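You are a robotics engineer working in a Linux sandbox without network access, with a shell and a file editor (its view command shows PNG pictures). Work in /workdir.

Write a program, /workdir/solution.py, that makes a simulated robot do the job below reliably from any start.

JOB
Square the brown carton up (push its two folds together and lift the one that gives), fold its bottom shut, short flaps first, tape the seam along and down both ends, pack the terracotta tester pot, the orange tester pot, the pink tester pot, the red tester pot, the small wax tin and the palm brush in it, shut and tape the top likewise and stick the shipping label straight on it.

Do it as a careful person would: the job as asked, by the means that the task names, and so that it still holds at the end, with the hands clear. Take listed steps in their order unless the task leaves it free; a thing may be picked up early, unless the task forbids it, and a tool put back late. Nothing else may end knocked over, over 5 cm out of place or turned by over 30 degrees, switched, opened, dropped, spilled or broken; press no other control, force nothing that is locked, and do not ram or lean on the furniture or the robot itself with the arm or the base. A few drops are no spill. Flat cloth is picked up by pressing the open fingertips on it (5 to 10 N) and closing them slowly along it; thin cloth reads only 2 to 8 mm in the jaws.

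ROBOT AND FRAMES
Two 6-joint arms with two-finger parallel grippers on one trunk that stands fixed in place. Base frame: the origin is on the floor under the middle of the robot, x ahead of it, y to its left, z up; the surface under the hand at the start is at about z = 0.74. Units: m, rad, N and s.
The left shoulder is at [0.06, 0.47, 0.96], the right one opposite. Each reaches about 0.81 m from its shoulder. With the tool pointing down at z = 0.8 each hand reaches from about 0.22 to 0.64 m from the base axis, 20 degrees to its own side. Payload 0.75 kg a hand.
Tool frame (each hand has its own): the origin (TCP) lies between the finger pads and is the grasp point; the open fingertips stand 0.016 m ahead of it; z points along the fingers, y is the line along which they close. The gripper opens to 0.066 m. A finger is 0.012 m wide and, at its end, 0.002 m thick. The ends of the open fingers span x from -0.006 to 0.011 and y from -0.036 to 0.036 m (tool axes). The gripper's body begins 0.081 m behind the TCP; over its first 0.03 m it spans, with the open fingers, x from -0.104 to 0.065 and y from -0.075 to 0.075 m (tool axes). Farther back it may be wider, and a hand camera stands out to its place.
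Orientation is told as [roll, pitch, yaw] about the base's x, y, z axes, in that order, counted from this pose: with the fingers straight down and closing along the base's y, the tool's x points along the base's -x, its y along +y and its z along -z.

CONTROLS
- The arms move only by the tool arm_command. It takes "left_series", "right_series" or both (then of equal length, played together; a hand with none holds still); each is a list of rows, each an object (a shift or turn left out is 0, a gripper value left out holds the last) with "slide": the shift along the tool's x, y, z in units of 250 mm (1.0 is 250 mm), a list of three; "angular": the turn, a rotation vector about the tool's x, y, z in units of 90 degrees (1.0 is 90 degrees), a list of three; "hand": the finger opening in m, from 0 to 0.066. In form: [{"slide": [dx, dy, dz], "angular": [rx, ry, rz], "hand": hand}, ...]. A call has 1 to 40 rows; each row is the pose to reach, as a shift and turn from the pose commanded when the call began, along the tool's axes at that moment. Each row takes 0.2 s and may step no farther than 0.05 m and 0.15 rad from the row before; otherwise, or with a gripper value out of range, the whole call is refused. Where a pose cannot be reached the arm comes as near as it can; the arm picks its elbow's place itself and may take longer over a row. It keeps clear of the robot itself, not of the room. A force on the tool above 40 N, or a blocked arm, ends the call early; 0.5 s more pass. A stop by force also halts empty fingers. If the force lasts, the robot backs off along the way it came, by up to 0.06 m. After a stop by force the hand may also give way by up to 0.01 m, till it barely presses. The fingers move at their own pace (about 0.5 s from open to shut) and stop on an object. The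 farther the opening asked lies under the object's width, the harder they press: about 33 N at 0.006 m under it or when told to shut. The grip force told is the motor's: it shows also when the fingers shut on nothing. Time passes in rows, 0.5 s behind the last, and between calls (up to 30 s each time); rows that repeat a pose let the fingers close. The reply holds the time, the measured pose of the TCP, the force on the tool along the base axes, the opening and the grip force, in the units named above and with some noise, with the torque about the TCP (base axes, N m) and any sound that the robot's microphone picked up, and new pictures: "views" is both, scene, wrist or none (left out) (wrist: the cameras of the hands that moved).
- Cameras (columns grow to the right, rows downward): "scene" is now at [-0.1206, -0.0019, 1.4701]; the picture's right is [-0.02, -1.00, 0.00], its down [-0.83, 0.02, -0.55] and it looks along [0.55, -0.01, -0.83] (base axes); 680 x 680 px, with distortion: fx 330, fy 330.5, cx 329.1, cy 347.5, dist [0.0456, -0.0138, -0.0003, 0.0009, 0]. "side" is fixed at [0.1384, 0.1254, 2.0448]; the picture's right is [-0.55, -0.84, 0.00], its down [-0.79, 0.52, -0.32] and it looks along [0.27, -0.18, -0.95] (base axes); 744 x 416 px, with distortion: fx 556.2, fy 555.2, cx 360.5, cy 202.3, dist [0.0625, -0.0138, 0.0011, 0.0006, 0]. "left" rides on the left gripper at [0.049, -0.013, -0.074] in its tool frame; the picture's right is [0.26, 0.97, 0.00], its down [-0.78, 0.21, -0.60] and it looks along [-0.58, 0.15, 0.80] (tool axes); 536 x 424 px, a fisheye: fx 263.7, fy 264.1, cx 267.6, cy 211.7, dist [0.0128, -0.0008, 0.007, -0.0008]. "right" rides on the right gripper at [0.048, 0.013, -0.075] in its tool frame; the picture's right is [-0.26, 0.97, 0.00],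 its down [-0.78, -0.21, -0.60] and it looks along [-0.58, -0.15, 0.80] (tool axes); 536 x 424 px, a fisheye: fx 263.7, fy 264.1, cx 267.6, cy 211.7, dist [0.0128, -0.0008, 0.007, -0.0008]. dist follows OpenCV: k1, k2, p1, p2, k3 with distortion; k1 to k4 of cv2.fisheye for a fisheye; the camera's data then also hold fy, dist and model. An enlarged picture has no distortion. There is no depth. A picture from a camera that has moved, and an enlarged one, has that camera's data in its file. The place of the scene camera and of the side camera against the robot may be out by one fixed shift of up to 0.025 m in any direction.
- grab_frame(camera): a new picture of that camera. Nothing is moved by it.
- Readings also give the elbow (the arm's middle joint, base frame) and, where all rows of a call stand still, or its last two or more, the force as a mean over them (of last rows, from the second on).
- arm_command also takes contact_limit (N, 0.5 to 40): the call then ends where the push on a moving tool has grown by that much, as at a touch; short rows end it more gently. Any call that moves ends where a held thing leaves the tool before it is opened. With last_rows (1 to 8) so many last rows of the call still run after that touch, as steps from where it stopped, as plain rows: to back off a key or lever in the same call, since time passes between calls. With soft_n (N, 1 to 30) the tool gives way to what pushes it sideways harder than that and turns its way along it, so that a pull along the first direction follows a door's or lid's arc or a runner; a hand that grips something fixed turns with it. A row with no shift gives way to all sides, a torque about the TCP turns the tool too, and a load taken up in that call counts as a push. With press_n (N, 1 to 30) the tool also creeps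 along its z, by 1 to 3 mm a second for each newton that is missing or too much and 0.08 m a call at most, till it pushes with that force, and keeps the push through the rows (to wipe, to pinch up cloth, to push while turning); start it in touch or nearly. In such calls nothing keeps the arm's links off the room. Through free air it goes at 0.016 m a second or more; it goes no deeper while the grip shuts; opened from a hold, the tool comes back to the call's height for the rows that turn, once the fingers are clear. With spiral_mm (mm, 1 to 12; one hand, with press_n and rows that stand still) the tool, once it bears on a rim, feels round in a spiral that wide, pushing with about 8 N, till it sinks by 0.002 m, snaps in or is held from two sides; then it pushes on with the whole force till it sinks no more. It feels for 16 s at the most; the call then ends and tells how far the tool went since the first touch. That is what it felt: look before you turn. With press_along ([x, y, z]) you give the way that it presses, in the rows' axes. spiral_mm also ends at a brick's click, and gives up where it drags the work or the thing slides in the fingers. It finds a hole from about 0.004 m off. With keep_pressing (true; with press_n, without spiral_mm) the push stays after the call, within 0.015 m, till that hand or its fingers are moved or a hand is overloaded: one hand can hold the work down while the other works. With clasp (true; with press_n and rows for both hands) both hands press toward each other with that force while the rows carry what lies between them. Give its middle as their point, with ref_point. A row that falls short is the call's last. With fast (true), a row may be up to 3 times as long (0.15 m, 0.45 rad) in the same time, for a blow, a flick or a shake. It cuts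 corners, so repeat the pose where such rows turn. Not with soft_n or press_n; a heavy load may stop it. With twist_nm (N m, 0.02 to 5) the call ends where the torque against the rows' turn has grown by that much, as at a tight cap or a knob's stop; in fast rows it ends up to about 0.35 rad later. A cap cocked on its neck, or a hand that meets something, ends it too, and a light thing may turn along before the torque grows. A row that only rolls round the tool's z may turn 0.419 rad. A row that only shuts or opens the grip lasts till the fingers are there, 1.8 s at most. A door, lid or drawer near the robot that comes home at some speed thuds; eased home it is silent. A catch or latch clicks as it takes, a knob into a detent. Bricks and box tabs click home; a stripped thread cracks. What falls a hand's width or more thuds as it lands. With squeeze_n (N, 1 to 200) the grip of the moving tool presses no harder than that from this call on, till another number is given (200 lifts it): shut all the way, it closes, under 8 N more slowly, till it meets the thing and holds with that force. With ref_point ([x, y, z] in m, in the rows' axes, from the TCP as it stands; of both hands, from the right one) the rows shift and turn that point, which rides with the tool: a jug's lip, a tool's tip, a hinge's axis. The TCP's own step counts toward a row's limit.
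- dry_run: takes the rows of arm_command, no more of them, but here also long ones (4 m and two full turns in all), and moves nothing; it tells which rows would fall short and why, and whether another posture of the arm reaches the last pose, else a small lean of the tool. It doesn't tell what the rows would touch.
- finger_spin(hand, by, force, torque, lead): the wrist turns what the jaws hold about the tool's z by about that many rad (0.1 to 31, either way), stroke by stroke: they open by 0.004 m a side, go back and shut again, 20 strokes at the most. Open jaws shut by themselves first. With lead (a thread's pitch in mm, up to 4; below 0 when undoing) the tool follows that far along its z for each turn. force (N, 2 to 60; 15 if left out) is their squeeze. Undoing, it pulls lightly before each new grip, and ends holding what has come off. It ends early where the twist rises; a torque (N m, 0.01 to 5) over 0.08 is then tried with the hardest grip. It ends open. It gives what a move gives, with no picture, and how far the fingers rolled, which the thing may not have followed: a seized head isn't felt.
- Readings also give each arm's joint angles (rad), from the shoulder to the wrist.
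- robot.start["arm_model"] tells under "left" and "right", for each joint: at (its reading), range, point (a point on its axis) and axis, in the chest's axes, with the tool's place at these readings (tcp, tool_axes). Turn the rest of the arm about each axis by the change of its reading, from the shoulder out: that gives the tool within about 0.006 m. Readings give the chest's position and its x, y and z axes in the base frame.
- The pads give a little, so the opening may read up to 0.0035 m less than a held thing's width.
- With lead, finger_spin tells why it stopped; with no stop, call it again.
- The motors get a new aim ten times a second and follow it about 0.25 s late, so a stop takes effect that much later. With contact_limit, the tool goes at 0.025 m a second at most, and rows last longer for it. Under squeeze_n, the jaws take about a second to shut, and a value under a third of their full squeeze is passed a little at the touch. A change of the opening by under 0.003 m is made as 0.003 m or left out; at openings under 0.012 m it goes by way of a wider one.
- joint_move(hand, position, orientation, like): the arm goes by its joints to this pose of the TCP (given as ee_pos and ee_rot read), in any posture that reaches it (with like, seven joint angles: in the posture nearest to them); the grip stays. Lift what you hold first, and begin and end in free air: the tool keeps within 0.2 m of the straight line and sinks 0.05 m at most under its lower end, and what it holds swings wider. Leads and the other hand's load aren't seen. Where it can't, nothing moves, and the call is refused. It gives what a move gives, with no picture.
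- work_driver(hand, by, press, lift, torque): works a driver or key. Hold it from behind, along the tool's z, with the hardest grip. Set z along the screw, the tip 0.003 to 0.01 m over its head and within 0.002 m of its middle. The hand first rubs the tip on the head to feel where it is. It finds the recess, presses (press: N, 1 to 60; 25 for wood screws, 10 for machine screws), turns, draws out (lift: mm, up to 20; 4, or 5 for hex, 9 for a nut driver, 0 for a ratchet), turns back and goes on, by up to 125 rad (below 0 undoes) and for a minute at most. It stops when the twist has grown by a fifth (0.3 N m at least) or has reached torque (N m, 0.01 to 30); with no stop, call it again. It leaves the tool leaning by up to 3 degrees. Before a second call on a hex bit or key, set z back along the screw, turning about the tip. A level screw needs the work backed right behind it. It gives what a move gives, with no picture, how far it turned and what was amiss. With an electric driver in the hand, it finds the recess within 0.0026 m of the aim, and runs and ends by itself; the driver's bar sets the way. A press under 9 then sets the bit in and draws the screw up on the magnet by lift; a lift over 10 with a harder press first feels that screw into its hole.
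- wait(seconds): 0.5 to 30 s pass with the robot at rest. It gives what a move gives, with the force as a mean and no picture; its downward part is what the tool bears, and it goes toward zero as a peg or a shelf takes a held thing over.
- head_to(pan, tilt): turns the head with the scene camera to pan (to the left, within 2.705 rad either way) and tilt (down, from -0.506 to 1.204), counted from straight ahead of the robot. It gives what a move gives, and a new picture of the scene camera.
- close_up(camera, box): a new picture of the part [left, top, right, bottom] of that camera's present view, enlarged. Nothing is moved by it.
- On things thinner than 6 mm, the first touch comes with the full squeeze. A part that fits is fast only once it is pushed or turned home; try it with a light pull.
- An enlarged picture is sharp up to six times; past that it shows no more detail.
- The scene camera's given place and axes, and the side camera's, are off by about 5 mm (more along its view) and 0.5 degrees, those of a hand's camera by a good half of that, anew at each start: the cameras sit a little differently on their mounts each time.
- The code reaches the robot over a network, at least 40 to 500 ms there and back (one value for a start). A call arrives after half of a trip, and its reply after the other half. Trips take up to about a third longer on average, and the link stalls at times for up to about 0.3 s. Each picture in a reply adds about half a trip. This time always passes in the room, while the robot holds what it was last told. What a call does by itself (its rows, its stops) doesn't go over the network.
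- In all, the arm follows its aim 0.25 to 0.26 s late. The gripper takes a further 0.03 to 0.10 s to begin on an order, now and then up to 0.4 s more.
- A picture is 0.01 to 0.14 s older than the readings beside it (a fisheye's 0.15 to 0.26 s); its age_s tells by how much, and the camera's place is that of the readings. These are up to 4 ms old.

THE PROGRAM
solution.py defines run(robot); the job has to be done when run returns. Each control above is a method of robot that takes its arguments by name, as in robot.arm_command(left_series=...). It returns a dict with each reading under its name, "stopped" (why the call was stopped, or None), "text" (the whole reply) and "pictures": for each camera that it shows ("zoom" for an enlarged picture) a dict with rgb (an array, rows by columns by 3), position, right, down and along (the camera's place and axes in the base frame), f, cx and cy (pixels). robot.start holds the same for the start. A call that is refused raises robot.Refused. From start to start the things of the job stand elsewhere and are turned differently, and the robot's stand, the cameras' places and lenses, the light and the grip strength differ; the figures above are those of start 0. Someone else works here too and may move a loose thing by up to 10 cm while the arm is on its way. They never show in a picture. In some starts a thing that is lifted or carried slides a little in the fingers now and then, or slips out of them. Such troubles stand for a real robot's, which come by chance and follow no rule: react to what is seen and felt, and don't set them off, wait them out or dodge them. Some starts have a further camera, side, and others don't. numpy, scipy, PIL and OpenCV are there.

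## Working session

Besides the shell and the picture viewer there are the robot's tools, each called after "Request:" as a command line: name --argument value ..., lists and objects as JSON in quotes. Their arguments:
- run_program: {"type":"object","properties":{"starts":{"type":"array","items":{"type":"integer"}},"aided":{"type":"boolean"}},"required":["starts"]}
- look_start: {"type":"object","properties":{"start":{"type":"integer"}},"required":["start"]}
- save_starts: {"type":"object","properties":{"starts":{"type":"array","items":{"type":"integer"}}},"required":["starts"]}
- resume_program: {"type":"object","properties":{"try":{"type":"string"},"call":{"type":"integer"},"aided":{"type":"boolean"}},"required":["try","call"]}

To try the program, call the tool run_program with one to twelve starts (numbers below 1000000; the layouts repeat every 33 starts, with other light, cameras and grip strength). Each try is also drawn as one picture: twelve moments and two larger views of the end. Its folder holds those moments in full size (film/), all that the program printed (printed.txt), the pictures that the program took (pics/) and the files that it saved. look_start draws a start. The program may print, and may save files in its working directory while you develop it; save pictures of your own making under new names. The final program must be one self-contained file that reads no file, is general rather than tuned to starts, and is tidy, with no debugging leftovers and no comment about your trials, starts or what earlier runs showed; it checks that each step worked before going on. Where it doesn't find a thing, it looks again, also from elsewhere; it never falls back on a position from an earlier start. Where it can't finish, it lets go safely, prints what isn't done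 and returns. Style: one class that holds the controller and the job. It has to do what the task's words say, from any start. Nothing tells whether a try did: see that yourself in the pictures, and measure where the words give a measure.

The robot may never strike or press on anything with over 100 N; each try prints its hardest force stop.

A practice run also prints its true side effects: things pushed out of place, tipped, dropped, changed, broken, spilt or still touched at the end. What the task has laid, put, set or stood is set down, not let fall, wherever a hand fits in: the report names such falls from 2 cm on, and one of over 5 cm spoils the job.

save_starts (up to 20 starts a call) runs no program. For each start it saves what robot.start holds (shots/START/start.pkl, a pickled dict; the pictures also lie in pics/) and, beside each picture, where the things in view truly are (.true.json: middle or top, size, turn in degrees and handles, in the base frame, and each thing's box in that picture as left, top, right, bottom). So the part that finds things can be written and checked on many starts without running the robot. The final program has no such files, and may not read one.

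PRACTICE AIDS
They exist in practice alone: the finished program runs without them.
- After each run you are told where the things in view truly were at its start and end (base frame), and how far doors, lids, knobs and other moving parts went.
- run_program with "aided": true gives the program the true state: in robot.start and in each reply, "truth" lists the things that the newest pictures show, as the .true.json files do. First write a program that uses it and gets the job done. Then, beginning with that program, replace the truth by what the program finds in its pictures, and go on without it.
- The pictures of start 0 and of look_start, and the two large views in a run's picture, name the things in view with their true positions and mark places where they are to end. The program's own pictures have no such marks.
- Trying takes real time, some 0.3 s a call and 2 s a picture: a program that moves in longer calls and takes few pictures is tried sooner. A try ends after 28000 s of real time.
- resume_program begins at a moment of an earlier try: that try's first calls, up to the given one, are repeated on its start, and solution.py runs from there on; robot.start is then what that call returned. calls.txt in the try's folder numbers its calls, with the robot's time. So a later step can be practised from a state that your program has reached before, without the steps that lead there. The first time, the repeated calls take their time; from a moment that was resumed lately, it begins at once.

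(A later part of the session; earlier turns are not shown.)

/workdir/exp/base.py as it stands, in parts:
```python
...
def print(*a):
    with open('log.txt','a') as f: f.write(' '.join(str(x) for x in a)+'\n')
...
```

Request:
run_program --starts '[23,24,25,26,27,28,29,30,31,32]'

```text
start 23: the program ran to its end; ended at 1643 s after 756 calls; force stops 0; side effects: none; picture: runs/155_start23/film.png
truly, at the start (base frame, m): brown carton middle [0.358, -0.191, 0.742], turned -80.0 degrees; terracotta tester pot middle [0.292, -0.001, 0.766], turned -104.0 degrees; brown carton inside top [0.315, -0.199, 0.823], turned -80.0 degrees; orange tester pot middle [0.329, 0.121, 0.766], turned -2.0 degrees; pink tester pot middle [0.408, 0.2, 0.766], turned 47.0 degrees; red tester pot middle [0.266, 0.172, 0.766], turned -6.0 degrees; small wax tin middle [0.45, 0.048, 0.754], turned -74.0 degrees; palm brush middle [0.478, 0.149, 0.771], turned 79.0 degrees; shipping label middle [0.632, 0.099, 0.815], turned -84.0 degrees; brown carton left wall middle [0.353, -0.161, 0.748], turned to 2.0 degrees (shut 90.0, open 0.0); brown carton left bottom flap middle [0.267, -0.177, 0.748], turned to 0.0 degrees (shut 90.0, open 0.0); brown carton front bottom flap middle [0.269, -0.207, 0.742], turned to 0.0 degrees (shut 90.0, open 0.0); brown carton left top flap middle [0.439, -0.145, 0.748], turned to 0.0 degrees (shut 90.0, open 0.0); brown carton front top flap middle [0.448, -0.174, 0.742], turned to 0.0 degrees (shut 90.0, open 0.0); brown carton back wall middle [0.387, -0.348, 0.751], turned to 178.0 degrees (shut 90.0, open 0.0); brown carton back bottom flap middle [0.297, -0.364, 0.751], turned to 0.0 degrees (shut 90.0, open 0.0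)
truly, at the end (base frame, m): brown carton middle [0.466, -0.147, 0.792], turned -59.0 degrees; terracotta tester pot middle [0.43, -0.178, 0.769], turned -120.0 degrees; brown carton inside top [0.396, -0.189, 0.748], turned -59.0 degrees; orange tester pot middle [0.358, -0.222, 0.769], turned 135.0 degrees; pink tester pot middle [0.463, -0.225, 0.773], turned -28.0 degrees; red tester pot middle [0.395, -0.268, 0.773], turned -117.0 degrees; small wax tin middle [0.394, -0.113, 0.761], turned -35.0 degrees; palm brush middle [0.33, -0.16, 0.778], turned -177.0 degrees; shipping label middle [0.362, -0.209, 0.845], turned -150.0 degrees; brown carton right top flap middle [0.433, -0.253, 0.839], turned to 89.9 degrees (shut 90.0, open 0.0); brown carton back top flap middle [0.363, -0.215, 0.843], turned to 90.2 degrees (shut 90.0, open 0.0); brown carton back wall middle [0.328, -0.236, 0.792], turned to 91.8 degrees (shut 90.0, open 0.0); brown carton right wall middle [0.455, -0.287, 0.792], turned to 88.2 degrees (shut 90.0, open 0.0); spindle middle [0.365, -0.815, 0.808], turned -90.0 degrees; red tape gun middle [0.581, -0.586, 0.769], turned 8.0 degrees; brown carton back bottom flap middle [0.363, -0.215, 0.742], turned to 90.0 degrees (shut 90.0, open 0.0)
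truly, parts that move: brown carton left wall turns from 90 (shut) to 0 (open) degrees: 2 at the start, 2 to 134.8 on the way, 88.2 at the end; brown carton left bottom flap turns from 90 (shut) to 0 (open) degrees: 0 at the start, 0 to 103.8 on the way, 89.7 at the end; brown carton front bottom flap turns from 90 (shut) to 0 (open) degrees: 0 at the start, -0.6 to 90.3 on the way, 90 at the end; brown carton left top flap turns from 90 (shut) to 0 (open) degrees: 0 at the start, 0 to 103.3 on the way, 89.9 at the end; brown carton front top flap turns from 90 (shut) to 0 (open) degrees: 0 at the start, -0.6 to 90.3 on the way, 90.2 at the end; brown carton back wall turns from 90 (shut) to 0 (open) degrees: 178 at the start, 45.2 to 178 on the way, 91.8 at the end; brown carton back bottom flap turns from 90 (shut) to 0 (open) degrees: 0 at the start, 0 to 90.3 on the way, 90 at the end; brown carton back top flap turns from 90 (shut) to 0 (open) degrees: 0 at the start, -0.8 to 90.3 on the way, 90.2 at the end
Trouble: the orange pot is not where it was.
The carton is packed, taped and labelled.

start 24: the program ran to its end; ended at 2043 s after 1063 calls; force stops 0; side effects: none; picture: runs/155_start24/film.png
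truly, at the start (base frame, m): terracotta tester pot middle [0.468, 0.009, 0.766], turned -20.0 degrees; brown carton inside top [0.385, -0.155, 0.823], turned -90.0 degrees; orange tester pot middle [0.28, 0.125, 0.766], turned 24.0 degrees; pink tester pot middle [0.611, -0.063, 0.766], turned 48.0 degrees; red tester pot middle [0.558, 0.185, 0.766], turned 136.0 degrees; small wax tin middle [0.392, 0.006, 0.754], turned 14.0 degrees; palm brush middle [0.392, 0.165, 0.771], turned 116.0 degrees; shipping label middle [0.59, 0.075, 0.815], turned -90.0 degrees; brown carton left bottom flap middle [0.343, -0.125, 0.748], turned to 0.0 degrees (shut 90.0, open 0.0); brown carton front bottom flap middle [0.339, -0.155, 0.742], turned to 0.0 degrees (shut 90.0, open 0.0); brown carton left wall middle [0.43, -0.125, 0.748], turned to 2.0 degrees (shut 90.0, open 0.0); brown carton back bottom flap middle [0.339, -0.315, 0.751], turned to 0.0 degrees (shut 90.0, open 0.0); brown carton left top flap middle [0.517, -0.125, 0.748], turned to 0.0 degrees (shut 90.0, open 0.0); brown carton back wall middle [0.43, -0.315, 0.751], turned to 178.0 degrees (shut 90.0, open 0.0); brown carton front top flap middle [0.521, -0.155, 0.742], turned to 0.0 degrees (shut 90.0, open 0.0)
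truly, at the end (base frame, m): brown carton middle [0.467, -0.149, 0.792], turned -59.0 degrees; terracotta tester pot middle [0.438, -0.175, 0.769], turned -39.0 degrees; brown carton inside top [0.397, -0.191, 0.748], turned -59.0 degrees; orange tester pot middle [0.362, -0.222, 0.769], turned 140.0 degrees; pink tester pot middle [0.47, -0.229, 0.773], turned -1.0 degrees; red tester pot middle [0.398, -0.269, 0.773], turned -6.0 degrees; small wax tin middle [0.401, -0.115, 0.761], turned 35.0 degrees; palm brush middle [0.332, -0.16, 0.778], turned -132.0 degrees; shipping label middle [0.368, -0.209, 0.845], turned -148.0 degrees; red tape gun middle [0.466, -0.565, 0.769], turned 10.0 degrees; brown carton right top flap middle [0.434, -0.254, 0.839], turned to 89.9 degrees (shut 90.0, open 0.0); brown carton back top flap middle [0.363, -0.215, 0.843], turned to 90.2 degrees (shut 90.0, open 0.0); brown carton back wall middle [0.328, -0.236, 0.792], turned to 91.1 degrees (shut 90.0, open 0.0); brown carton right wall middle [0.455, -0.288, 0.792], turned to 88.9 degrees (shut 90.0, open 0.0); spindle middle [0.365, -0.815, 0.808], turned -90.0 degrees; brown carton back bottom flap middle [0.363, -0.215, 0.742], turned to 90.0 degrees (shut 90.0, open 0.0)
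truly, parts that move: brown carton left bottom flap turns from 90 (shut) to 0 (open) degrees: 0 at the start, 0 to 103.3 on the way, 89.7 at the end; brown carton front bottom flap turns from 90 (shut) to 0 (open) degrees: 0 at the start, -0.6 to 90.3 on the way, 90 at the end; brown carton left wall turns from 90 (shut) to 0 (open) degrees: 2 at the start, 2 to 135 on the way, 88.9 at the end; brown carton back bottom flap turns from 90 (shut) to 0 (open) degrees: 0 at the start, 0 to 90.3 on the way, 90 at the end; brown carton left top flap turns from 90 (shut) to 0 (open) degrees: 0 at the start, 0 to 102.2 on the way, 89.9 at the end; brown carton back wall turns from 90 (shut) to 0 (open) degrees: 178 at the start, 45 to 178 on the way, 91.1 at the end; brown carton front top flap turns from 90 (shut) to 0 (open) degrees: 0 at the start, -0.6 to 90.3 on the way, 90.2 at the end; brown carton back top flap turns from 90 (shut) to 0 (open) degrees: 0 at the start, 0 to 90.3 on the way, 90.2 at the end
Trouble: the flat carton didn't follow the hand.
The carton is packed, taped and labelled.

start 25: the program ran to its end; ended at 1497 s after 879 calls; force stops 0; side effects: none; picture: runs/155_start25/film.png
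truly, at the start (base frame, m): brown carton middle [0.48, -0.005, 0.742], turned -90.0 degrees; terracotta tester pot middle [0.317, 0.198, 0.766], turned 169.0 degrees; brown carton inside top [0.435, -0.005, 0.823], turned -90.0 degrees; orange tester pot middle [0.388, 0.306, 0.766], turned 75.0 degrees; pink tester pot middle [0.491, 0.328, 0.766], turned 178.0 degrees; red tester pot middle [0.443, 0.176, 0.766], turned -144.0 degrees; small wax tin middle [0.538, 0.195, 0.754], turned 174.0 degrees; palm brush middle [0.638, 0.1, 0.771], turned -176.0 degrees; shipping label middle [0.64, 0.225, 0.815], turned -90.0 degrees; brown carton front bottom flap middle [0.389, -0.005, 0.742], turned to 0.0 degrees (shut 90.0, open 0.0); brown carton left bottom flap middle [0.393, 0.025, 0.748], turned to 0.0 degrees (shut 90.0, open 0.0); brown carton back bottom flap middle [0.389, -0.165, 0.751], turned to 0.0 degrees (shut 90.0, open 0.0); brown carton left wall middle [0.48, 0.025, 0.748], turned to 2.0 degrees (shut 90.0, open 0.0); brown carton back wall middle [0.48, -0.165, 0.751], turned to 178.0 degrees (shut 90.0, open 0.0); brown carton left top flap middle [0.567, 0.025, 0.748], turned to 0.0 degrees (shut 90.0, open 0.0); brown carton front top flap middle [0.571, -0.005, 0.742], turned to 0.0 degrees (shut 90.0, open 0.0)
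truly, at the end (base frame, m): brown carton middle [0.461, -0.145, 0.792], turned -59.0 degrees; terracotta tester pot middle [0.434, -0.171, 0.769], turned 149.0 degrees; orange tester pot middle [0.356, -0.214, 0.769], turned -155.0 degrees; pink tester pot middle [0.46, -0.222, 0.773], turned 84.0 degrees; red tester pot middle [0.392, -0.264, 0.773], turned 45.0 degrees; small wax tin middle [0.394, -0.118, 0.761], turned 151.0 degrees; palm brush middle [0.323, -0.159, 0.778], turned -129.0 degrees; shipping label middle [0.37, -0.203, 0.845], turned -147.0 degrees; spindle middle [0.415, -0.665, 0.808], turned -90.0 degrees; spindle middle [0.415, -0.725, 0.808], turned -90.0 degrees; brown carton right top flap middle [0.427, -0.25, 0.839], turned to 89.9 degrees (shut 90.0, open 0.0); brown carton back top flap middle [0.357, -0.212, 0.843], turned to 90.2 degrees (shut 90.0, open 0.0); brown carton back wall middle [0.323, -0.233, 0.792], turned to 91.6 degrees (shut 90.0, open 0.0); brown carton right wall middle [0.449, -0.285, 0.792], turned to 88.4 degrees (shut 90.0, open 0.0); red tape gun middle [0.516, -0.418, 0.769], turned 10.0 degrees; brown carton back bottom flap middle [0.357, -0.212, 0.742], turned to 90.0 degrees (shut 90.0, open 0.0)
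truly, parts that move: brown carton front bottom flap turns from 90 (shut) to 0 (open) degrees: 0 at the start, 0 to 90.3 on the way, 90 at the end; brown carton left bottom flap turns from 90 (shut) to 0 (open) degrees: 0 at the start, 0 to 105.5 on the way, 89.7 at the end; brown carton back bottom flap turns from 90 (shut) to 0 (open) degrees: 0 at the start, 0 to 90.3 on the way, 90 at the end; brown carton left wall turns from 90 (shut) to 0 (open) degrees: 2 at the start, 2 to 135 on the way, 88.4 at the end; brown carton back wall turns from 90 (shut) to 0 (open) degrees: 178 at the start, 45 to 178 on the way, 91.6 at the end; brown carton left top flap turns from 90 (shut) to 0 (open) degrees: 0 at the start, 0 to 103.5 on the way, 89.9 at the end; brown carton front top flap turns from 90 (shut) to 0 (open) degrees: 0 at the start, -1.9 to 90.3 on the way, 90.2 at the end; brown carton right bottom flap turns from 90 (shut) to 0 (open) degrees: -0 at the start, -0 to 101.2 on the way, 89.7 at the end
The carton is packed, taped and labelled.

start 26: the program ran to its end; ended at 1576 s after 796 calls; force stops 0; side effects: none; picture: runs/155_start26/film.png
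truly, at the start (base frame, m): brown carton middle [0.461, -0.114, 0.742], turned -89.0 degrees; terracotta tester pot middle [0.408, 0.041, 0.766], turned -77.0 degrees; brown carton inside top [0.416, -0.115, 0.823], turned -89.0 degrees; orange tester pot middle [0.291, 0.23, 0.766], turned -169.0 degrees; pink tester pot middle [0.491, 0.075, 0.766], turned 54.0 degrees; red tester pot middle [0.369, 0.139, 0.766], turned -145.0 degrees; small wax tin middle [0.532, 0.202, 0.754], turned 65.0 degrees; palm brush middle [0.29, 0.022, 0.771], turned -85.0 degrees; shipping label middle [0.63, 0.103, 0.815], turned -91.0 degrees; brown carton left bottom flap middle [0.373, -0.085, 0.748], turned to 0.0 degrees (shut 90.0, open 0.0); brown carton front bottom flap middle [0.37, -0.116, 0.742], turned to 0.0 degrees (shut 90.0, open 0.0); brown carton left wall middle [0.461, -0.084, 0.748], turned to 2.0 degrees (shut 90.0, open 0.0); brown carton back bottom flap middle [0.373, -0.275, 0.751], turned to 0.0 degrees (shut 90.0, open 0.0); brown carton back wall middle [0.464, -0.274, 0.751], turned to 178.0 degrees (shut 90.0, open 0.0); brown carton left top flap middle [0.548, -0.082, 0.748], turned to 0.0 degrees (shut 90.0, open 0.0); brown carton front top flap middle [0.552, -0.112, 0.742], turned to 0.0 degrees (shut 90.0, open 0.0)
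truly, at the end (base frame, m): brown carton middle [0.463, -0.141, 0.792], turned -59.0 degrees; terracotta tester pot middle [0.434, -0.171, 0.769], turned -61.0 degrees; brown carton inside top [0.393, -0.184, 0.748], turned -59.0 degrees; orange tester pot middle [0.359, -0.214, 0.769], turned -28.0 degrees; pink tester pot middle [0.457, -0.216, 0.773], turned -16.0 degrees; red tester pot middle [0.396, -0.258, 0.773], turned 54.0 degrees; small wax tin middle [0.393, -0.114, 0.761], turned 60.0 degrees; palm brush middle [0.33, -0.156, 0.778], turned 8.0 degrees; shipping label middle [0.37, -0.198, 0.845], turned -147.0 degrees; spindle middle [0.365, -0.765, 0.808], turned -90.0 degrees; brown carton right top flap middle [0.43, -0.247, 0.839], turned to 89.9 degrees (shut 90.0, open 0.0); brown carton back top flap middle [0.36, -0.208, 0.843], turned to 90.2 degrees (shut 90.0, open 0.0); brown carton back wall middle [0.325, -0.23, 0.792], turned to 91.5 degrees (shut 90.0, open 0.0); brown carton right wall middle [0.452, -0.281, 0.792], turned to 88.5 degrees (shut 90.0, open 0.0); red tape gun middle [0.534, -0.547, 0.769], turned 21.0 degrees; spindle middle [0.365, -0.825, 0.808], turned -90.0 degrees
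truly, parts that move: brown carton left bottom flap turns from 90 (shut) to 0 (open) degrees: 0 at the start, 0 to 105.5 on the way, 89.7 at the end; brown carton front bottom flap turns from 90 (shut) to 0 (open) degrees: 0 at the start, 0 to 90.3 on the way, 90 at the end; brown carton left wall turns from 90 (shut) to 0 (open) degrees: 2 at the start, 2 to 135 on the way, 88.5 at the end; brown carton back bottom flap turns from 90 (shut) to 0 (open) degrees: 0 at the start, -1.8 to 90.3 on the way, 90 at the end; brown carton back wall turns from 90 (shut) to 0 (open) degrees: 178 at the start, 45 to 178 on the way, 91.5 at the end; brown carton left top flap turns from 90 (shut) to 0 (open) degrees: 0 at the start, 0 to 103.8 on the way, 89.9 at the end; brown carton front top flap turns from 90 (shut) to 0 (open) degrees: 0 at the start, -0.3 to 90.3 on the way, 90.2 at the end; brown carton back top flap turns from 90 (shut) to 0 (open) degrees: 0 at the start, 0 to 90.3 on the way, 90.2 at the end
The carton is packed, taped and labelled.

start 27: the program ran to its end; ended at 1443 s after 841 calls; force stops 0; side effects: none; picture: runs/155_start27/film.png
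truly, at the start (base frame, m): terracotta tester pot middle [0.317, 0.089, 0.766], turned -176.0 degrees; brown carton inside top [0.435, -0.105, 0.823], turned -90.0 degrees; orange tester pot middle [0.472, 0.061, 0.766], turned -99.0 degrees; pink tester pot middle [0.385, 0.233, 0.766], turned 95.0 degrees; red tester pot middle [0.566, 0.235, 0.766], turned 158.0 degrees; small wax tin middle [0.46, 0.177, 0.754], turned 180.0 degrees; palm brush middle [0.559, 0.085, 0.771], turned 27.0 degrees; shipping label middle [0.64, 0.125, 0.815], turned -90.0 degrees; brown carton left bottom flap middle [0.393, -0.075, 0.748], turned to 0.0 degrees (shut 90.0, open 0.0); brown carton front bottom flap middle [0.389, -0.105, 0.742], turned to 0.0 degrees (shut 90.0, open 0.0); brown carton back bottom flap middle [0.389, -0.265, 0.751], turned to 0.0 degrees (shut 90.0, open 0.0); brown carton left wall middle [0.48, -0.075, 0.748], turned to 2.0 degrees (shut 90.0, open 0.0); brown carton back wall middle [0.48, -0.265, 0.751], turned to 178.0 degrees (shut 90.0, open 0.0); brown carton left top flap middle [0.567, -0.075, 0.748], turned to 0.0 degrees (shut 90.0, open 0.0); brown carton front top flap middle [0.571, -0.105, 0.742], turned to 0.0 degrees (shut 90.0, open 0.0)
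truly, at the end (base frame, m): brown carton middle [0.464, -0.143, 0.792], turned -58.0 degrees; terracotta tester pot middle [0.436, -0.172, 0.769], turned 147.0 degrees; brown carton inside top [0.394, -0.186, 0.748], turned -58.0 degrees; orange tester pot middle [0.36, -0.219, 0.769], turned 54.0 degrees; pink tester pot middle [0.464, -0.22, 0.773], turned 20.0 degrees; red tester pot middle [0.397, -0.259, 0.773], turned -6.0 degrees; small wax tin middle [0.392, -0.115, 0.761], turned -166.0 degrees; palm brush middle [0.334, -0.158, 0.778], turned 73.0 degrees; shipping label middle [0.368, -0.203, 0.845], turned -147.0 degrees; spindle middle [0.415, -0.765, 0.808], turned -90.0 degrees; brown carton right top flap middle [0.432, -0.248, 0.839], turned to 89.9 degrees (shut 90.0, open 0.0); red tape gun middle [0.517, -0.513, 0.769], turned 11.0 degrees; brown carton back top flap middle [0.361, -0.21, 0.843], turned to 90.2 degrees (shut 90.0, open 0.0); brown carton back wall middle [0.326, -0.231, 0.792], turned to 91.0 degrees (shut 90.0, open 0.0); brown carton right wall middle [0.453, -0.282, 0.792], turned to 89.0 degrees (shut 90.0, open 0.0); spindle middle [0.415, -0.825, 0.808], turned -90.0 degrees
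truly, parts that move: brown carton left bottom flap turns from 90 (shut) to 0 (open) degrees: 0 at the start, 0 to 102.9 on the way, 89.7 at the end; brown carton front bottom flap turns from 90 (shut) to 0 (open) degrees: 0 at the start, -0.9 to 90.3 on the way, 90 at the end; brown carton back bottom flap turns from 90 (shut) to 0 (open) degrees: 0 at the start, 0 to 90.3 on the way, 90 at the end; brown carton left wall turns from 90 (shut) to 0 (open) degrees: 2 at the start, 2 to 134.9 on the way, 89 at the end; brown carton back wall turns from 90 (shut) to 0 (open) degrees: 178 at the start, 45.1 to 178 on the way, 91 at the end; brown carton left top flap turns from 90 (shut) to 0 (open) degrees: 0 at the start, 0 to 103.3 on the way, 89.9 at the end; brown carton front top flap turns from 90 (shut) to 0 (open) degrees: 0 at the start, -0.4 to 90.3 on the way, 90.2 at the end; brown carton right bottom flap turns from 90 (shut) to 0 (open) degrees: -0 at the start, -0 to 100.9 on the way, 89.7 at the end
Trouble: stopped in row 7 (right hand): the held thing left the tool; the commanded pose is now the measured one.
The carton is packed, taped and labelled.

start 28: the program ran to its end; ended at 1600 s after 802 calls; force stops 0; side effects: none; picture: runs/155_start28/film.png
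truly, at the start (base frame, m): brown carton middle [0.344, -0.217, 0.742], turned -80.0 degrees; terracotta tester pot middle [0.3, 0.013, 0.766], turned 167.0 degrees; brown carton inside top [0.3, -0.225, 0.823], turned -80.0 degrees; orange tester pot middle [0.294, 0.087, 0.766], turned -98.0 degrees; pink tester pot middle [0.392, -0.008, 0.766], turned -100.0 degrees; red tester pot middle [0.412, 0.08, 0.766], turned -114.0 degrees; small wax tin middle [0.5, 0.072, 0.754], turned -8.0 degrees; palm brush middle [0.538, -0.125, 0.771], turned 89.0 degrees; shipping label middle [0.59, 0.067, 0.815], turned -98.0 degrees; brown carton left wall middle [0.339, -0.187, 0.748], turned to 2.0 degrees (shut 90.0, open 0.0); brown carton left top flap middle [0.425, -0.173, 0.748], turned to 0.0 degrees (shut 90.0, open 0.0); brown carton left bottom flap middle [0.253, -0.202, 0.748], turned to 0.0 degrees (shut 90.0, open 0.0); brown carton front top flap middle [0.434, -0.202, 0.742], turned to 0.0 degrees (shut 90.0, open 0.0); brown carton front bottom flap middle [0.254, -0.233, 0.742], turned to 0.0 degrees (shut 90.0, open 0.0); label feeder middle [0.616, 0.063, 0.777], turned -98.0 degrees; brown carton back wall middle [0.371, -0.375, 0.751], turned to 178.0 degrees (shut 90.0, open 0.0)
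truly, at the end (base frame, m): brown carton middle [0.468, -0.144, 0.792], turned -59.0 degrees; terracotta tester pot middle [0.434, -0.173, 0.769], turned 146.0 degrees; brown carton inside top [0.398, -0.187, 0.748], turned -59.0 degrees; orange tester pot middle [0.363, -0.219, 0.769], turned 48.0 degrees; pink tester pot middle [0.468, -0.225, 0.773], turned -166.0 degrees; red tester pot middle [0.397, -0.262, 0.773], turned 83.0 degrees; small wax tin middle [0.397, -0.114, 0.761], turned -21.0 degrees; palm brush middle [0.335, -0.159, 0.778], turned -138.0 degrees; shipping label middle [0.366, -0.209, 0.845], turned -147.0 degrees; red tape gun middle [0.446, -0.591, 0.769], turned 24.0 degrees; brown carton right top flap middle [0.436, -0.25, 0.839], turned to 89.9 degrees (shut 90.0, open 0.0); brown carton back top flap middle [0.365, -0.212, 0.843], turned to 90.2 degrees (shut 90.0, open 0.0); brown carton back wall middle [0.331, -0.233, 0.792], turned to 91.5 degrees (shut 90.0, open 0.0); brown carton right wall middle [0.458, -0.284, 0.792], turned to 88.5 degrees (shut 90.0, open 0.0); spindle middle [0.365, -0.865, 0.808], turned -90.0 degrees; brown carton back bottom flap middle [0.365, -0.212, 0.742], turned to 90.0 degrees (shut 90.0, open 0.0)
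truly, parts that move: brown carton left wall turns from 90 (shut) to 0 (open) degrees: 2 at the start, 2 to 134.1 on the way, 88.5 at the end; brown carton left top flap turns from 90 (shut) to 0 (open) degrees: 0 at the start, 0 to 103.3 on the way, 89.9 at the end; brown carton left bottom flap turns from 90 (shut) to 0 (open) degrees: 0 at the start, 0 to 104.2 on the way, 89.7 at the end; brown carton front top flap turns from 90 (shut) to 0 (open) degrees: 0 at the start, -0.3 to 90.3 on the way, 90.2 at the end; brown carton front bottom flap turns from 90 (shut) to 0 (open) degrees: 0 at the start, -1.1 to 90.3 on the way, 90 at the end; brown carton back wall turns from 90 (shut) to 0 (open) degrees: 178 at the start, 45.9 to 178 on the way, 91.5 at the end; brown carton back top flap turns from 90 (shut) to 0 (open) degrees: 0 at the start, -1.2 to 90.3 on the way, 90.2 at the end; brown carton back bottom flap turns from 90 (shut) to 0 (open) degrees: 0 at the start, 0 to 90.3 on the way, 90 at the end
The carton is packed, taped and labelled.

start 29: the program ran to its end; ended at 1435 s after 839 calls; force stops 0; side effects: none; picture: runs/155_start29/film.png
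truly, at the start (base frame, m): brown carton middle [0.473, -0.228, 0.742], turned -67.0 degrees; terracotta tester pot middle [0.626, -0.071, 0.766], turned -159.0 degrees; brown carton inside top [0.432, -0.245, 0.823], turned -67.0 degrees; orange tester pot middle [0.377, 0.044, 0.766], turned -51.0 degrees; pink tester pot middle [0.465, 0.11, 0.766], turned -76.0 degrees; red tester pot middle [0.393, 0.122, 0.766], turned 154.0 degrees; small wax tin middle [0.39, -0.058, 0.754], turned -92.0 degrees; palm brush middle [0.511, -0.055, 0.771], turned -92.0 degrees; shipping label middle [0.604, 0.056, 0.815], turned -73.0 degrees; brown carton left bottom flap middle [0.38, -0.235, 0.748], turned to 0.0 degrees (shut 90.0, open 0.0); brown carton front bottom flap middle [0.389, -0.264, 0.742], turned to 0.0 degrees (shut 90.0, open 0.0); brown carton left wall middle [0.461, -0.2, 0.748], turned to 2.0 degrees (shut 90.0, open 0.0); brown carton back bottom flap middle [0.452, -0.411, 0.751], turned to 0.0 degrees (shut 90.0, open 0.0); brown carton left top flap middle [0.541, -0.166, 0.748], turned to 0.0 degrees (shut 90.0, open 0.0); brown carton back wall middle [0.536, -0.375, 0.751], turned to 178.0 degrees (shut 90.0, open 0.0); brown carton front top flap middle [0.557, -0.192, 0.742], turned to 0.0 degrees (shut 90.0, open 0.0)
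truly, at the end (base frame, m): brown carton middle [0.468, -0.149, 0.792], turned -59.0 degrees; terracotta tester pot middle [0.437, -0.18, 0.769], turned -174.0 degrees; brown carton inside top [0.398, -0.191, 0.748], turned -59.0 degrees; orange tester pot middle [0.361, -0.222, 0.769], turned 89.0 degrees; pink tester pot middle [0.465, -0.226, 0.773], turned -179.0 degrees; red tester pot middle [0.398, -0.266, 0.773], turned -31.0 degrees; small wax tin middle [0.401, -0.12, 0.761], turned -98.0 degrees; palm brush middle [0.331, -0.16, 0.778], turned -56.0 degrees; shipping label middle [0.368, -0.211, 0.845], turned -151.0 degrees; brown carton right top flap middle [0.435, -0.254, 0.839], turned to 89.9 degrees (shut 90.0, open 0.0); red tape gun middle [0.51, -0.608, 0.769], turned 10.0 degrees; brown carton back top flap middle [0.365, -0.215, 0.843], turned to 90.2 degrees (shut 90.0, open 0.0); brown carton back wall middle [0.33, -0.236, 0.792], turned to 91.4 degrees (shut 90.0, open 0.0); brown carton right wall middle [0.456, -0.288, 0.792], turned to 88.6 degrees (shut 90.0, open 0.0); spindle middle [0.365, -0.865, 0.808], turned -90.0 degrees; brown carton back bottom flap middle [0.365, -0.215, 0.742], turned to 90.0 degrees (shut 90.0, open 0.0)
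truly, parts that move: brown carton left bottom flap turns from 90 (shut) to 0 (open) degrees: 0 at the start, 0 to 102.2 on the way, 89.7 at the end; brown carton front bottom flap turns from 90 (shut) to 0 (open) degrees: 0 at the start, -0.9 to 90.3 on the way, 90 at the end; brown carton left wall turns from 90 (shut) to 0 (open) degrees: 2 at the start, 2 to 135 on the way, 88.6 at the end; brown carton back bottom flap turns from 90 (shut) to 0 (open) degrees: 0 at the start, 0 to 90.3 on the way, 90 at the end; brown carton left top flap turns from 90 (shut) to 0 (open) degrees: 0 at the start, 0 to 102.7 on the way, 89.9 at the end; brown carton back wall turns from 90 (shut) to 0 (open) degrees: 178 at the start, 45 to 178 on the way, 91.4 at the end; brown carton front top flap turns from 90 (shut) to 0 (open) degrees: 0 at the start, -0.6 to 90.3 on the way, 90.2 at the end; brown carton back top flap turns from 90 (shut) to 0 (open) degrees: 0 at the start, -0.9 to 90.3 on the way, 90.2 at the end
Trouble: the palm brush is not where it was.
The carton is packed, taped and labelled.

start 30: the program ran to its end; ended at 1431 s after 823 calls; force stops 0; side effects: none; picture: runs/155_start30/film.png
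truly, at the start (base frame, m): brown carton middle [0.442, -0.202, 0.742], turned -81.0 degrees; terracotta tester pot middle [0.462, 0.119, 0.766], turned -145.0 degrees; brown carton inside top [0.398, -0.209, 0.823], turned -81.0 degrees; orange tester pot middle [0.281, 0.058, 0.766], turned -87.0 degrees; pink tester pot middle [0.363, -0.015, 0.766], turned -111.0 degrees; red tester pot middle [0.373, 0.133, 0.766], turned 102.0 degrees; small wax tin middle [0.621, -0.067, 0.754], turned -177.0 degrees; palm brush middle [0.494, 0.04, 0.771], turned 141.0 degrees; shipping label middle [0.592, 0.081, 0.815], turned -80.0 degrees; brown carton back bottom flap middle [0.376, -0.374, 0.751], turned to 0.0 degrees (shut 90.0, open 0.0); brown carton front bottom flap middle [0.352, -0.216, 0.742], turned to 0.0 degrees (shut 90.0, open 0.0); brown carton left bottom flap middle [0.351, -0.185, 0.748], turned to 0.0 degrees (shut 90.0, open 0.0); brown carton back wall middle [0.466, -0.36, 0.751], turned to 178.0 degrees (shut 90.0, open 0.0); brown carton left wall middle [0.438, -0.172, 0.748], turned to 2.0 degrees (shut 90.0, open 0.0); brown carton back top flap middle [0.556, -0.346, 0.751], turned to 0.0 degrees (shut 90.0, open 0.0); brown carton front top flap middle [0.533, -0.188, 0.742], turned to 0.0 degrees (shut 90.0, open 0.0)
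truly, at the end (base frame, m): brown carton middle [0.474, -0.148, 0.792], turned -59.0 degrees; terracotta tester pot middle [0.444, -0.175, 0.769], turned -74.0 degrees; brown carton inside top [0.404, -0.19, 0.748], turned -59.0 degrees; orange tester pot middle [0.373, -0.217, 0.769], turned 17.0 degrees; pink tester pot middle [0.468, -0.223, 0.773], turned -147.0 degrees; red tester pot middle [0.405, -0.265, 0.773], turned -48.0 degrees; small wax tin middle [0.401, -0.117, 0.761], turned -138.0 degrees; palm brush middle [0.342, -0.163, 0.778], turned -32.0 degrees; shipping label middle [0.372, -0.209, 0.845], turned -151.0 degrees; brown carton right top flap middle [0.441, -0.252, 0.839], turned to 89.9 degrees (shut 90.0, open 0.0); brown carton back top flap middle [0.371, -0.214, 0.843], turned to 90.2 degrees (shut 90.0, open 0.0); brown carton back wall middle [0.336, -0.234, 0.792], turned to 91.3 degrees (shut 90.0, open 0.0); brown carton right wall middle [0.462, -0.287, 0.792], turned to 88.7 degrees (shut 90.0, open 0.0); spindle middle [0.365, -0.815, 0.808], turned -90.0 degrees; brown carton back bottom flap middle [0.371, -0.214, 0.742], turned to 90.0 degrees (shut 90.0, open 0.0); red tape gun middle [0.593, -0.583, 0.769], turned -2.0 degrees
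truly, parts that move: brown carton back bottom flap turns from 90 (shut) to 0 (open) degrees: 0 at the start, -0.1 to 90.3 on the way, 90 at the end; brown carton front bottom flap turns from 90 (shut) to 0 (open) degrees: 0 at the start, 0 to 90.3 on the way, 90 at the end; brown carton left bottom flap turns from 90 (shut) to 0 (open) degrees: 0 at the start, 0 to 104.9 on the way, 89.7 at the end; brown carton back wall turns from 90 (shut) to 0 (open) degrees: 178 at the start, 45 to 178 on the way, 91.3 at the end; brown carton left wall turns from 90 (shut) to 0 (open) degrees: 2 at the start, 2 to 135 on the way, 88.7 at the end; brown carton back top flap turns from 90 (shut) to 0 (open) degrees: 0 at the start, -0.8 to 90.3 on the way, 90.2 at the end; brown carton front top flap turns from 90 (shut) to 0 (open) degrees: 0 at the start, -0.3 to 90.3 on the way, 90.2 at the end; brown carton right bottom flap turns from 90 (shut) to 0 (open) degrees: -0 at the start, -0 to 101.6 on the way, 89.7 at the end
Trouble: the tape gun isn't in the hand as it should be.
Trouble: stopped in row 4 (right hand): the held thing left the tool; the commanded pose is now the measured one.
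The carton is packed, taped and labelled.

start 31: the program ran to its end; ended at 5510 s after 2271 calls; force stops 0; side effects: none; picture: runs/155_start31/film.png
truly, at the start (base frame, m): brown carton middle [0.43, -0.255, 0.742], turned -90.0 degrees; terracotta tester pot middle [0.473, -0.057, 0.766], turned -179.0 degrees; brown carton inside top [0.385, -0.255, 0.823], turned -90.0 degrees; orange tester pot middle [0.301, -0.032, 0.766], turned -87.0 degrees; pink tester pot middle [0.375, -0.1, 0.766], turned 19.0 degrees; red tester pot middle [0.39, 0.044, 0.766], turned -45.0 degrees; small wax tin middle [0.279, -0.096, 0.754], turned 92.0 degrees; palm brush middle [0.6, -0.182, 0.771], turned -152.0 degrees; shipping label middle [0.59, -0.025, 0.815], turned -90.0 degrees; brown carton back wall middle [0.43, -0.415, 0.751], turned to 178.0 degrees (shut 90.0, open 0.0); brown carton back bottom flap middle [0.339, -0.415, 0.751], turned to 0.0 degrees (shut 90.0, open 0.0); brown carton front bottom flap middle [0.339, -0.255, 0.742], turned to 0.0 degrees (shut 90.0, open 0.0); brown carton left wall middle [0.43, -0.225, 0.748], turned to 2.0 degrees (shut 90.0, open 0.0); brown carton left bottom flap middle [0.343, -0.225, 0.748], turned to 0.0 degrees (shut 90.0, open 0.0); brown carton back top flap middle [0.521, -0.415, 0.751], turned to 0.0 degrees (shut 90.0, open 0.0); brown carton front top flap middle [0.521, -0.255, 0.742], turned to 0.0 degrees (shut 90.0, open 0.0)
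truly, at the end (base frame, m): brown carton middle [0.329, -0.152, 0.742], turned -81.0 degrees; terracotta tester pot middle [0.614, -0.522, 0.766], turned 136.0 degrees; brown carton inside top [0.285, -0.159, 0.823], turned -81.0 degrees; orange tester pot middle [0.316, -0.572, 0.766], turned 158.0 degrees; pink tester pot middle [0.611, -0.345, 0.766], turned 0.0 degrees; red tester pot middle [0.39, 0.044, 0.766], turned -45.0 degrees; small wax tin middle [0.614, -0.418, 0.754], turned 49.0 degrees; palm brush middle [0.552, -0.462, 0.771], turned -169.0 degrees; shipping label middle [0.59, -0.025, 0.815], turned -90.0 degrees; brown carton right bottom flap middle [0.272, -0.353, 0.745], turned to -0.0 degrees (shut 90.0, open 0.0); brown carton back bottom flap middle [0.263, -0.324, 0.751], turned to 0.0 degrees (shut 90.0, open 0.0); brown carton back wall middle [0.354, -0.31, 0.751], turned to 178.0 degrees (shut 90.0, open 0.0); red tape gun middle [0.464, -0.666, 0.769], turned 10.0 degrees; brown carton back top flap middle [0.444, -0.296, 0.751], turned to 0.0 degrees (shut 90.0, open 0.0); brown carton front bottom flap middle [0.239, -0.166, 0.742], turned to 0.0 degrees (shut 90.0, open 0.0); spindle middle [0.365, -0.915, 0.808], turned -90.0 degrees
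truly, parts that move: brown carton back wall turns from 90 (shut) to 0 (open) degrees: 178 at the start, 178 to 178 on the way, 178 at the end; brown carton back bottom flap turns from 90 (shut) to 0 (open) degrees: 0 at the start, 0 to 0 on the way, 0 at the end; brown carton front bottom flap turns from 90 (shut) to 0 (open) degrees: 0 at the start, 0 to 0 on the way, 0 at the end; brown carton left wall turns from 90 (shut) to 0 (open) degrees: 2 at the start, 2 to 2 on the way, 2 at the end; brown carton left bottom flap turns from 90 (shut) to 0 (open) degrees: 0 at the start, 0 to 0 on the way, 0 at the end; brown carton back top flap turns from 90 (shut) to 0 (open) degrees: 0 at the start, 0 to 0 on the way, 0 at the end; brown carton front top flap turns from 90 (shut) to 0 (open) degrees: 0 at the start, 0 to 0 on the way, -0 at the end; brown carton right bottom flap turns from 90 (shut) to 0 (open) degrees: -0 at the start, -0 to -0 on the way, -0 at the end
Trouble: the flat carton didn't follow the hand.
Trouble: the flat carton didn't follow the hand.
Trouble: the flat carton didn't follow the hand.
Trouble: the flat carton didn't follow the hand.
Trouble: the flat carton didn't follow the hand.
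Trouble: the flat carton didn't follow the hand.
Trouble: the flat carton didn't follow the hand.
Trouble: the flat carton didn't follow the hand.
Stopped, as the flat carton didn't follow the hand. Not done: squaring the carton up; folding the bottom shut; taping the bottom; packing; shutting the top; taping the top; labelling; putting the tape gun back.

start 32: the program ran to its end; ended at 1648 s after 890 calls; force stops 0; side effects: none; picture: runs/155_start32/film.png
truly, at the start (base frame, m): brown carton middle [0.435, -0.163, 0.742], turned -96.0 degrees; terracotta tester pot middle [0.291, 0.047, 0.766], turned -74.0 degrees; brown carton inside top [0.391, -0.158, 0.823], turned -96.0 degrees; orange tester pot middle [0.287, 0.113, 0.766], turned -90.0 degrees; pink tester pot middle [0.437, 0.026, 0.766], turned -75.0 degrees; red tester pot middle [0.365, 0.14, 0.766], turned 124.0 degrees; small wax tin middle [0.521, 0.089, 0.754], turned 154.0 degrees; palm brush middle [0.514, 0.004, 0.771], turned -161.0 degrees; shipping label middle [0.619, 0.066, 0.815], turned -84.0 degrees; brown carton left bottom flap middle [0.352, -0.124, 0.748], turned to 0.0 degrees (shut 90.0, open 0.0); brown carton front bottom flap middle [0.345, -0.154, 0.742], turned to 0.0 degrees (shut 90.0, open 0.0); brown carton left wall middle [0.439, -0.133, 0.748], turned to 2.0 degrees (shut 90.0, open 0.0); brown carton back bottom flap middle [0.328, -0.313, 0.751], turned to 0.0 degrees (shut 90.0, open 0.0); brown carton back wall middle [0.418, -0.322, 0.751], turned to 178.0 degrees (shut 90.0, open 0.0); brown carton left top flap middle [0.525, -0.142, 0.748], turned to 0.0 degrees (shut 90.0, open 0.0); brown carton front top flap middle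 [0.526, -0.173, 0.742], turned to 0.0 degrees (shut 90.0, open 0.0)
truly, at the end (base frame, m): brown carton middle [0.455, -0.145, 0.792], turned -59.0 degrees; terracotta tester pot middle [0.427, -0.175, 0.769], turned -108.0 degrees; brown carton inside top [0.385, -0.188, 0.748], turned -59.0 degrees; orange tester pot middle [0.352, -0.219, 0.769], turned 48.0 degrees; pink tester pot middle [0.455, -0.225, 0.773], turned -107.0 degrees; red tester pot middle [0.387, -0.264, 0.773], turned -31.0 degrees; small wax tin middle [0.389, -0.114, 0.761], turned 136.0 degrees; palm brush middle [0.323, -0.16, 0.778], turned -62.0 degrees; shipping label middle [0.358, -0.202, 0.845], turned -150.0 degrees; brown carton right top flap middle [0.422, -0.251, 0.839], turned to 89.9 degrees (shut 90.0, open 0.0); brown carton back top flap middle [0.352, -0.213, 0.843], turned to 90.2 degrees (shut 90.0, open 0.0); brown carton back wall middle [0.318, -0.234, 0.792], turned to 91.8 degrees (shut 90.0, open 0.0); brown carton right wall middle [0.444, -0.285, 0.792], turned to 88.2 degrees (shut 90.0, open 0.0); spindle middle [0.365, -0.815, 0.808], turned -90.0 degrees; red tape gun middle [0.528, -0.572, 0.769], turned 16.0 degrees; brown carton back bottom flap middle [0.352, -0.213, 0.742], turned to 90.0 degrees (shut 90.0, open 0.0)
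truly, parts that move: brown carton left bottom flap turns from 90 (shut) to 0 (open) degrees: 0 at the start, 0 to 104.5 on the way, 89.7 at the end; brown carton front bottom flap turns from 90 (shut) to 0 (open) degrees: 0 at the start, -0.1 to 90.3 on the way, 90 at the end; brown carton left wall turns from 90 (shut) to 0 (open) degrees: 2 at the start, 2 to 135 on the way, 88.2 at the end; brown carton back bottom flap turns from 90 (shut) to 0 (open) degrees: 0 at the start, 0 to 90.3 on the way, 90 at the end; brown carton back wall turns from 90 (shut) to 0 (open) degrees: 178 at the start, 45 to 178 on the way, 91.8 at the end; brown carton left top flap turns from 90 (shut) to 0 (open) degrees: 0 at the start, 0 to 102.7 on the way, 89.9 at the end; brown carton front top flap turns from 90 (shut) to 0 (open) degrees: 0 at the start, -0.5 to 90.3 on the way, 90.2 at the end; brown carton back top flap turns from 90 (shut) to 0 (open) degrees: 0 at the start, 0 to 90.3 on the way, 90.2 at the end
The carton is packed, taped and labelled.
```

```bash
cd /workdir; cp solution.py tmp/solution_155.py; ls runs/155_start23 runs/155_start23/film; ls runs/155_start23/pics | wc -l; python3 -c "
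from PIL import Image
import glob
print(Image.open('runs/155_start23/film.png').size)
for f in sorted(glob.glob('runs/155_start23/film/*'))[-3:]:
    print(f, Image.open(f).size if f.endswith(('png','jpg')) else '')
"; ls runs/155_start23/pics | tail -12; du -sh runs/155_*
```

```text
runs/155_start23:
calls.txt
film
film.png
pics
printed.txt
solution.py

runs/155_start23/film:
00_0s.png
01_32s.png
02_106s.png
03_162s.png
04_263s.png
05_410s.png
06_567s.png
07_872s.png
08_1022s.png
09_1196s.png
10_1475s.png
11_1643s.png
304
(1280, 1000)
runs/155_start23/film/09_1196s.png (640, 400)
runs/155_start23/film/10_1475s.png (640, 400)
runs/155_start23/film/11_1643s.png (640, 400)
778_right.json
778_right.png
783_zoom.json
783_zoom.png
784_zoom.json
784_zoom.png
785_zoom.json
785_zoom.png
786_zoom.json
786_zoom.png
815_zoom.json
815_zoom.png
81M	runs/155_start23
116M	runs/155_start24
92M	runs/155_start25
83M	runs/155_start26
110M	runs/155_start27
86M	runs/155_start28
97M	runs/155_start29
90M	runs/155_start30
212M	runs/155_start31
90M	runs/155_start32
```

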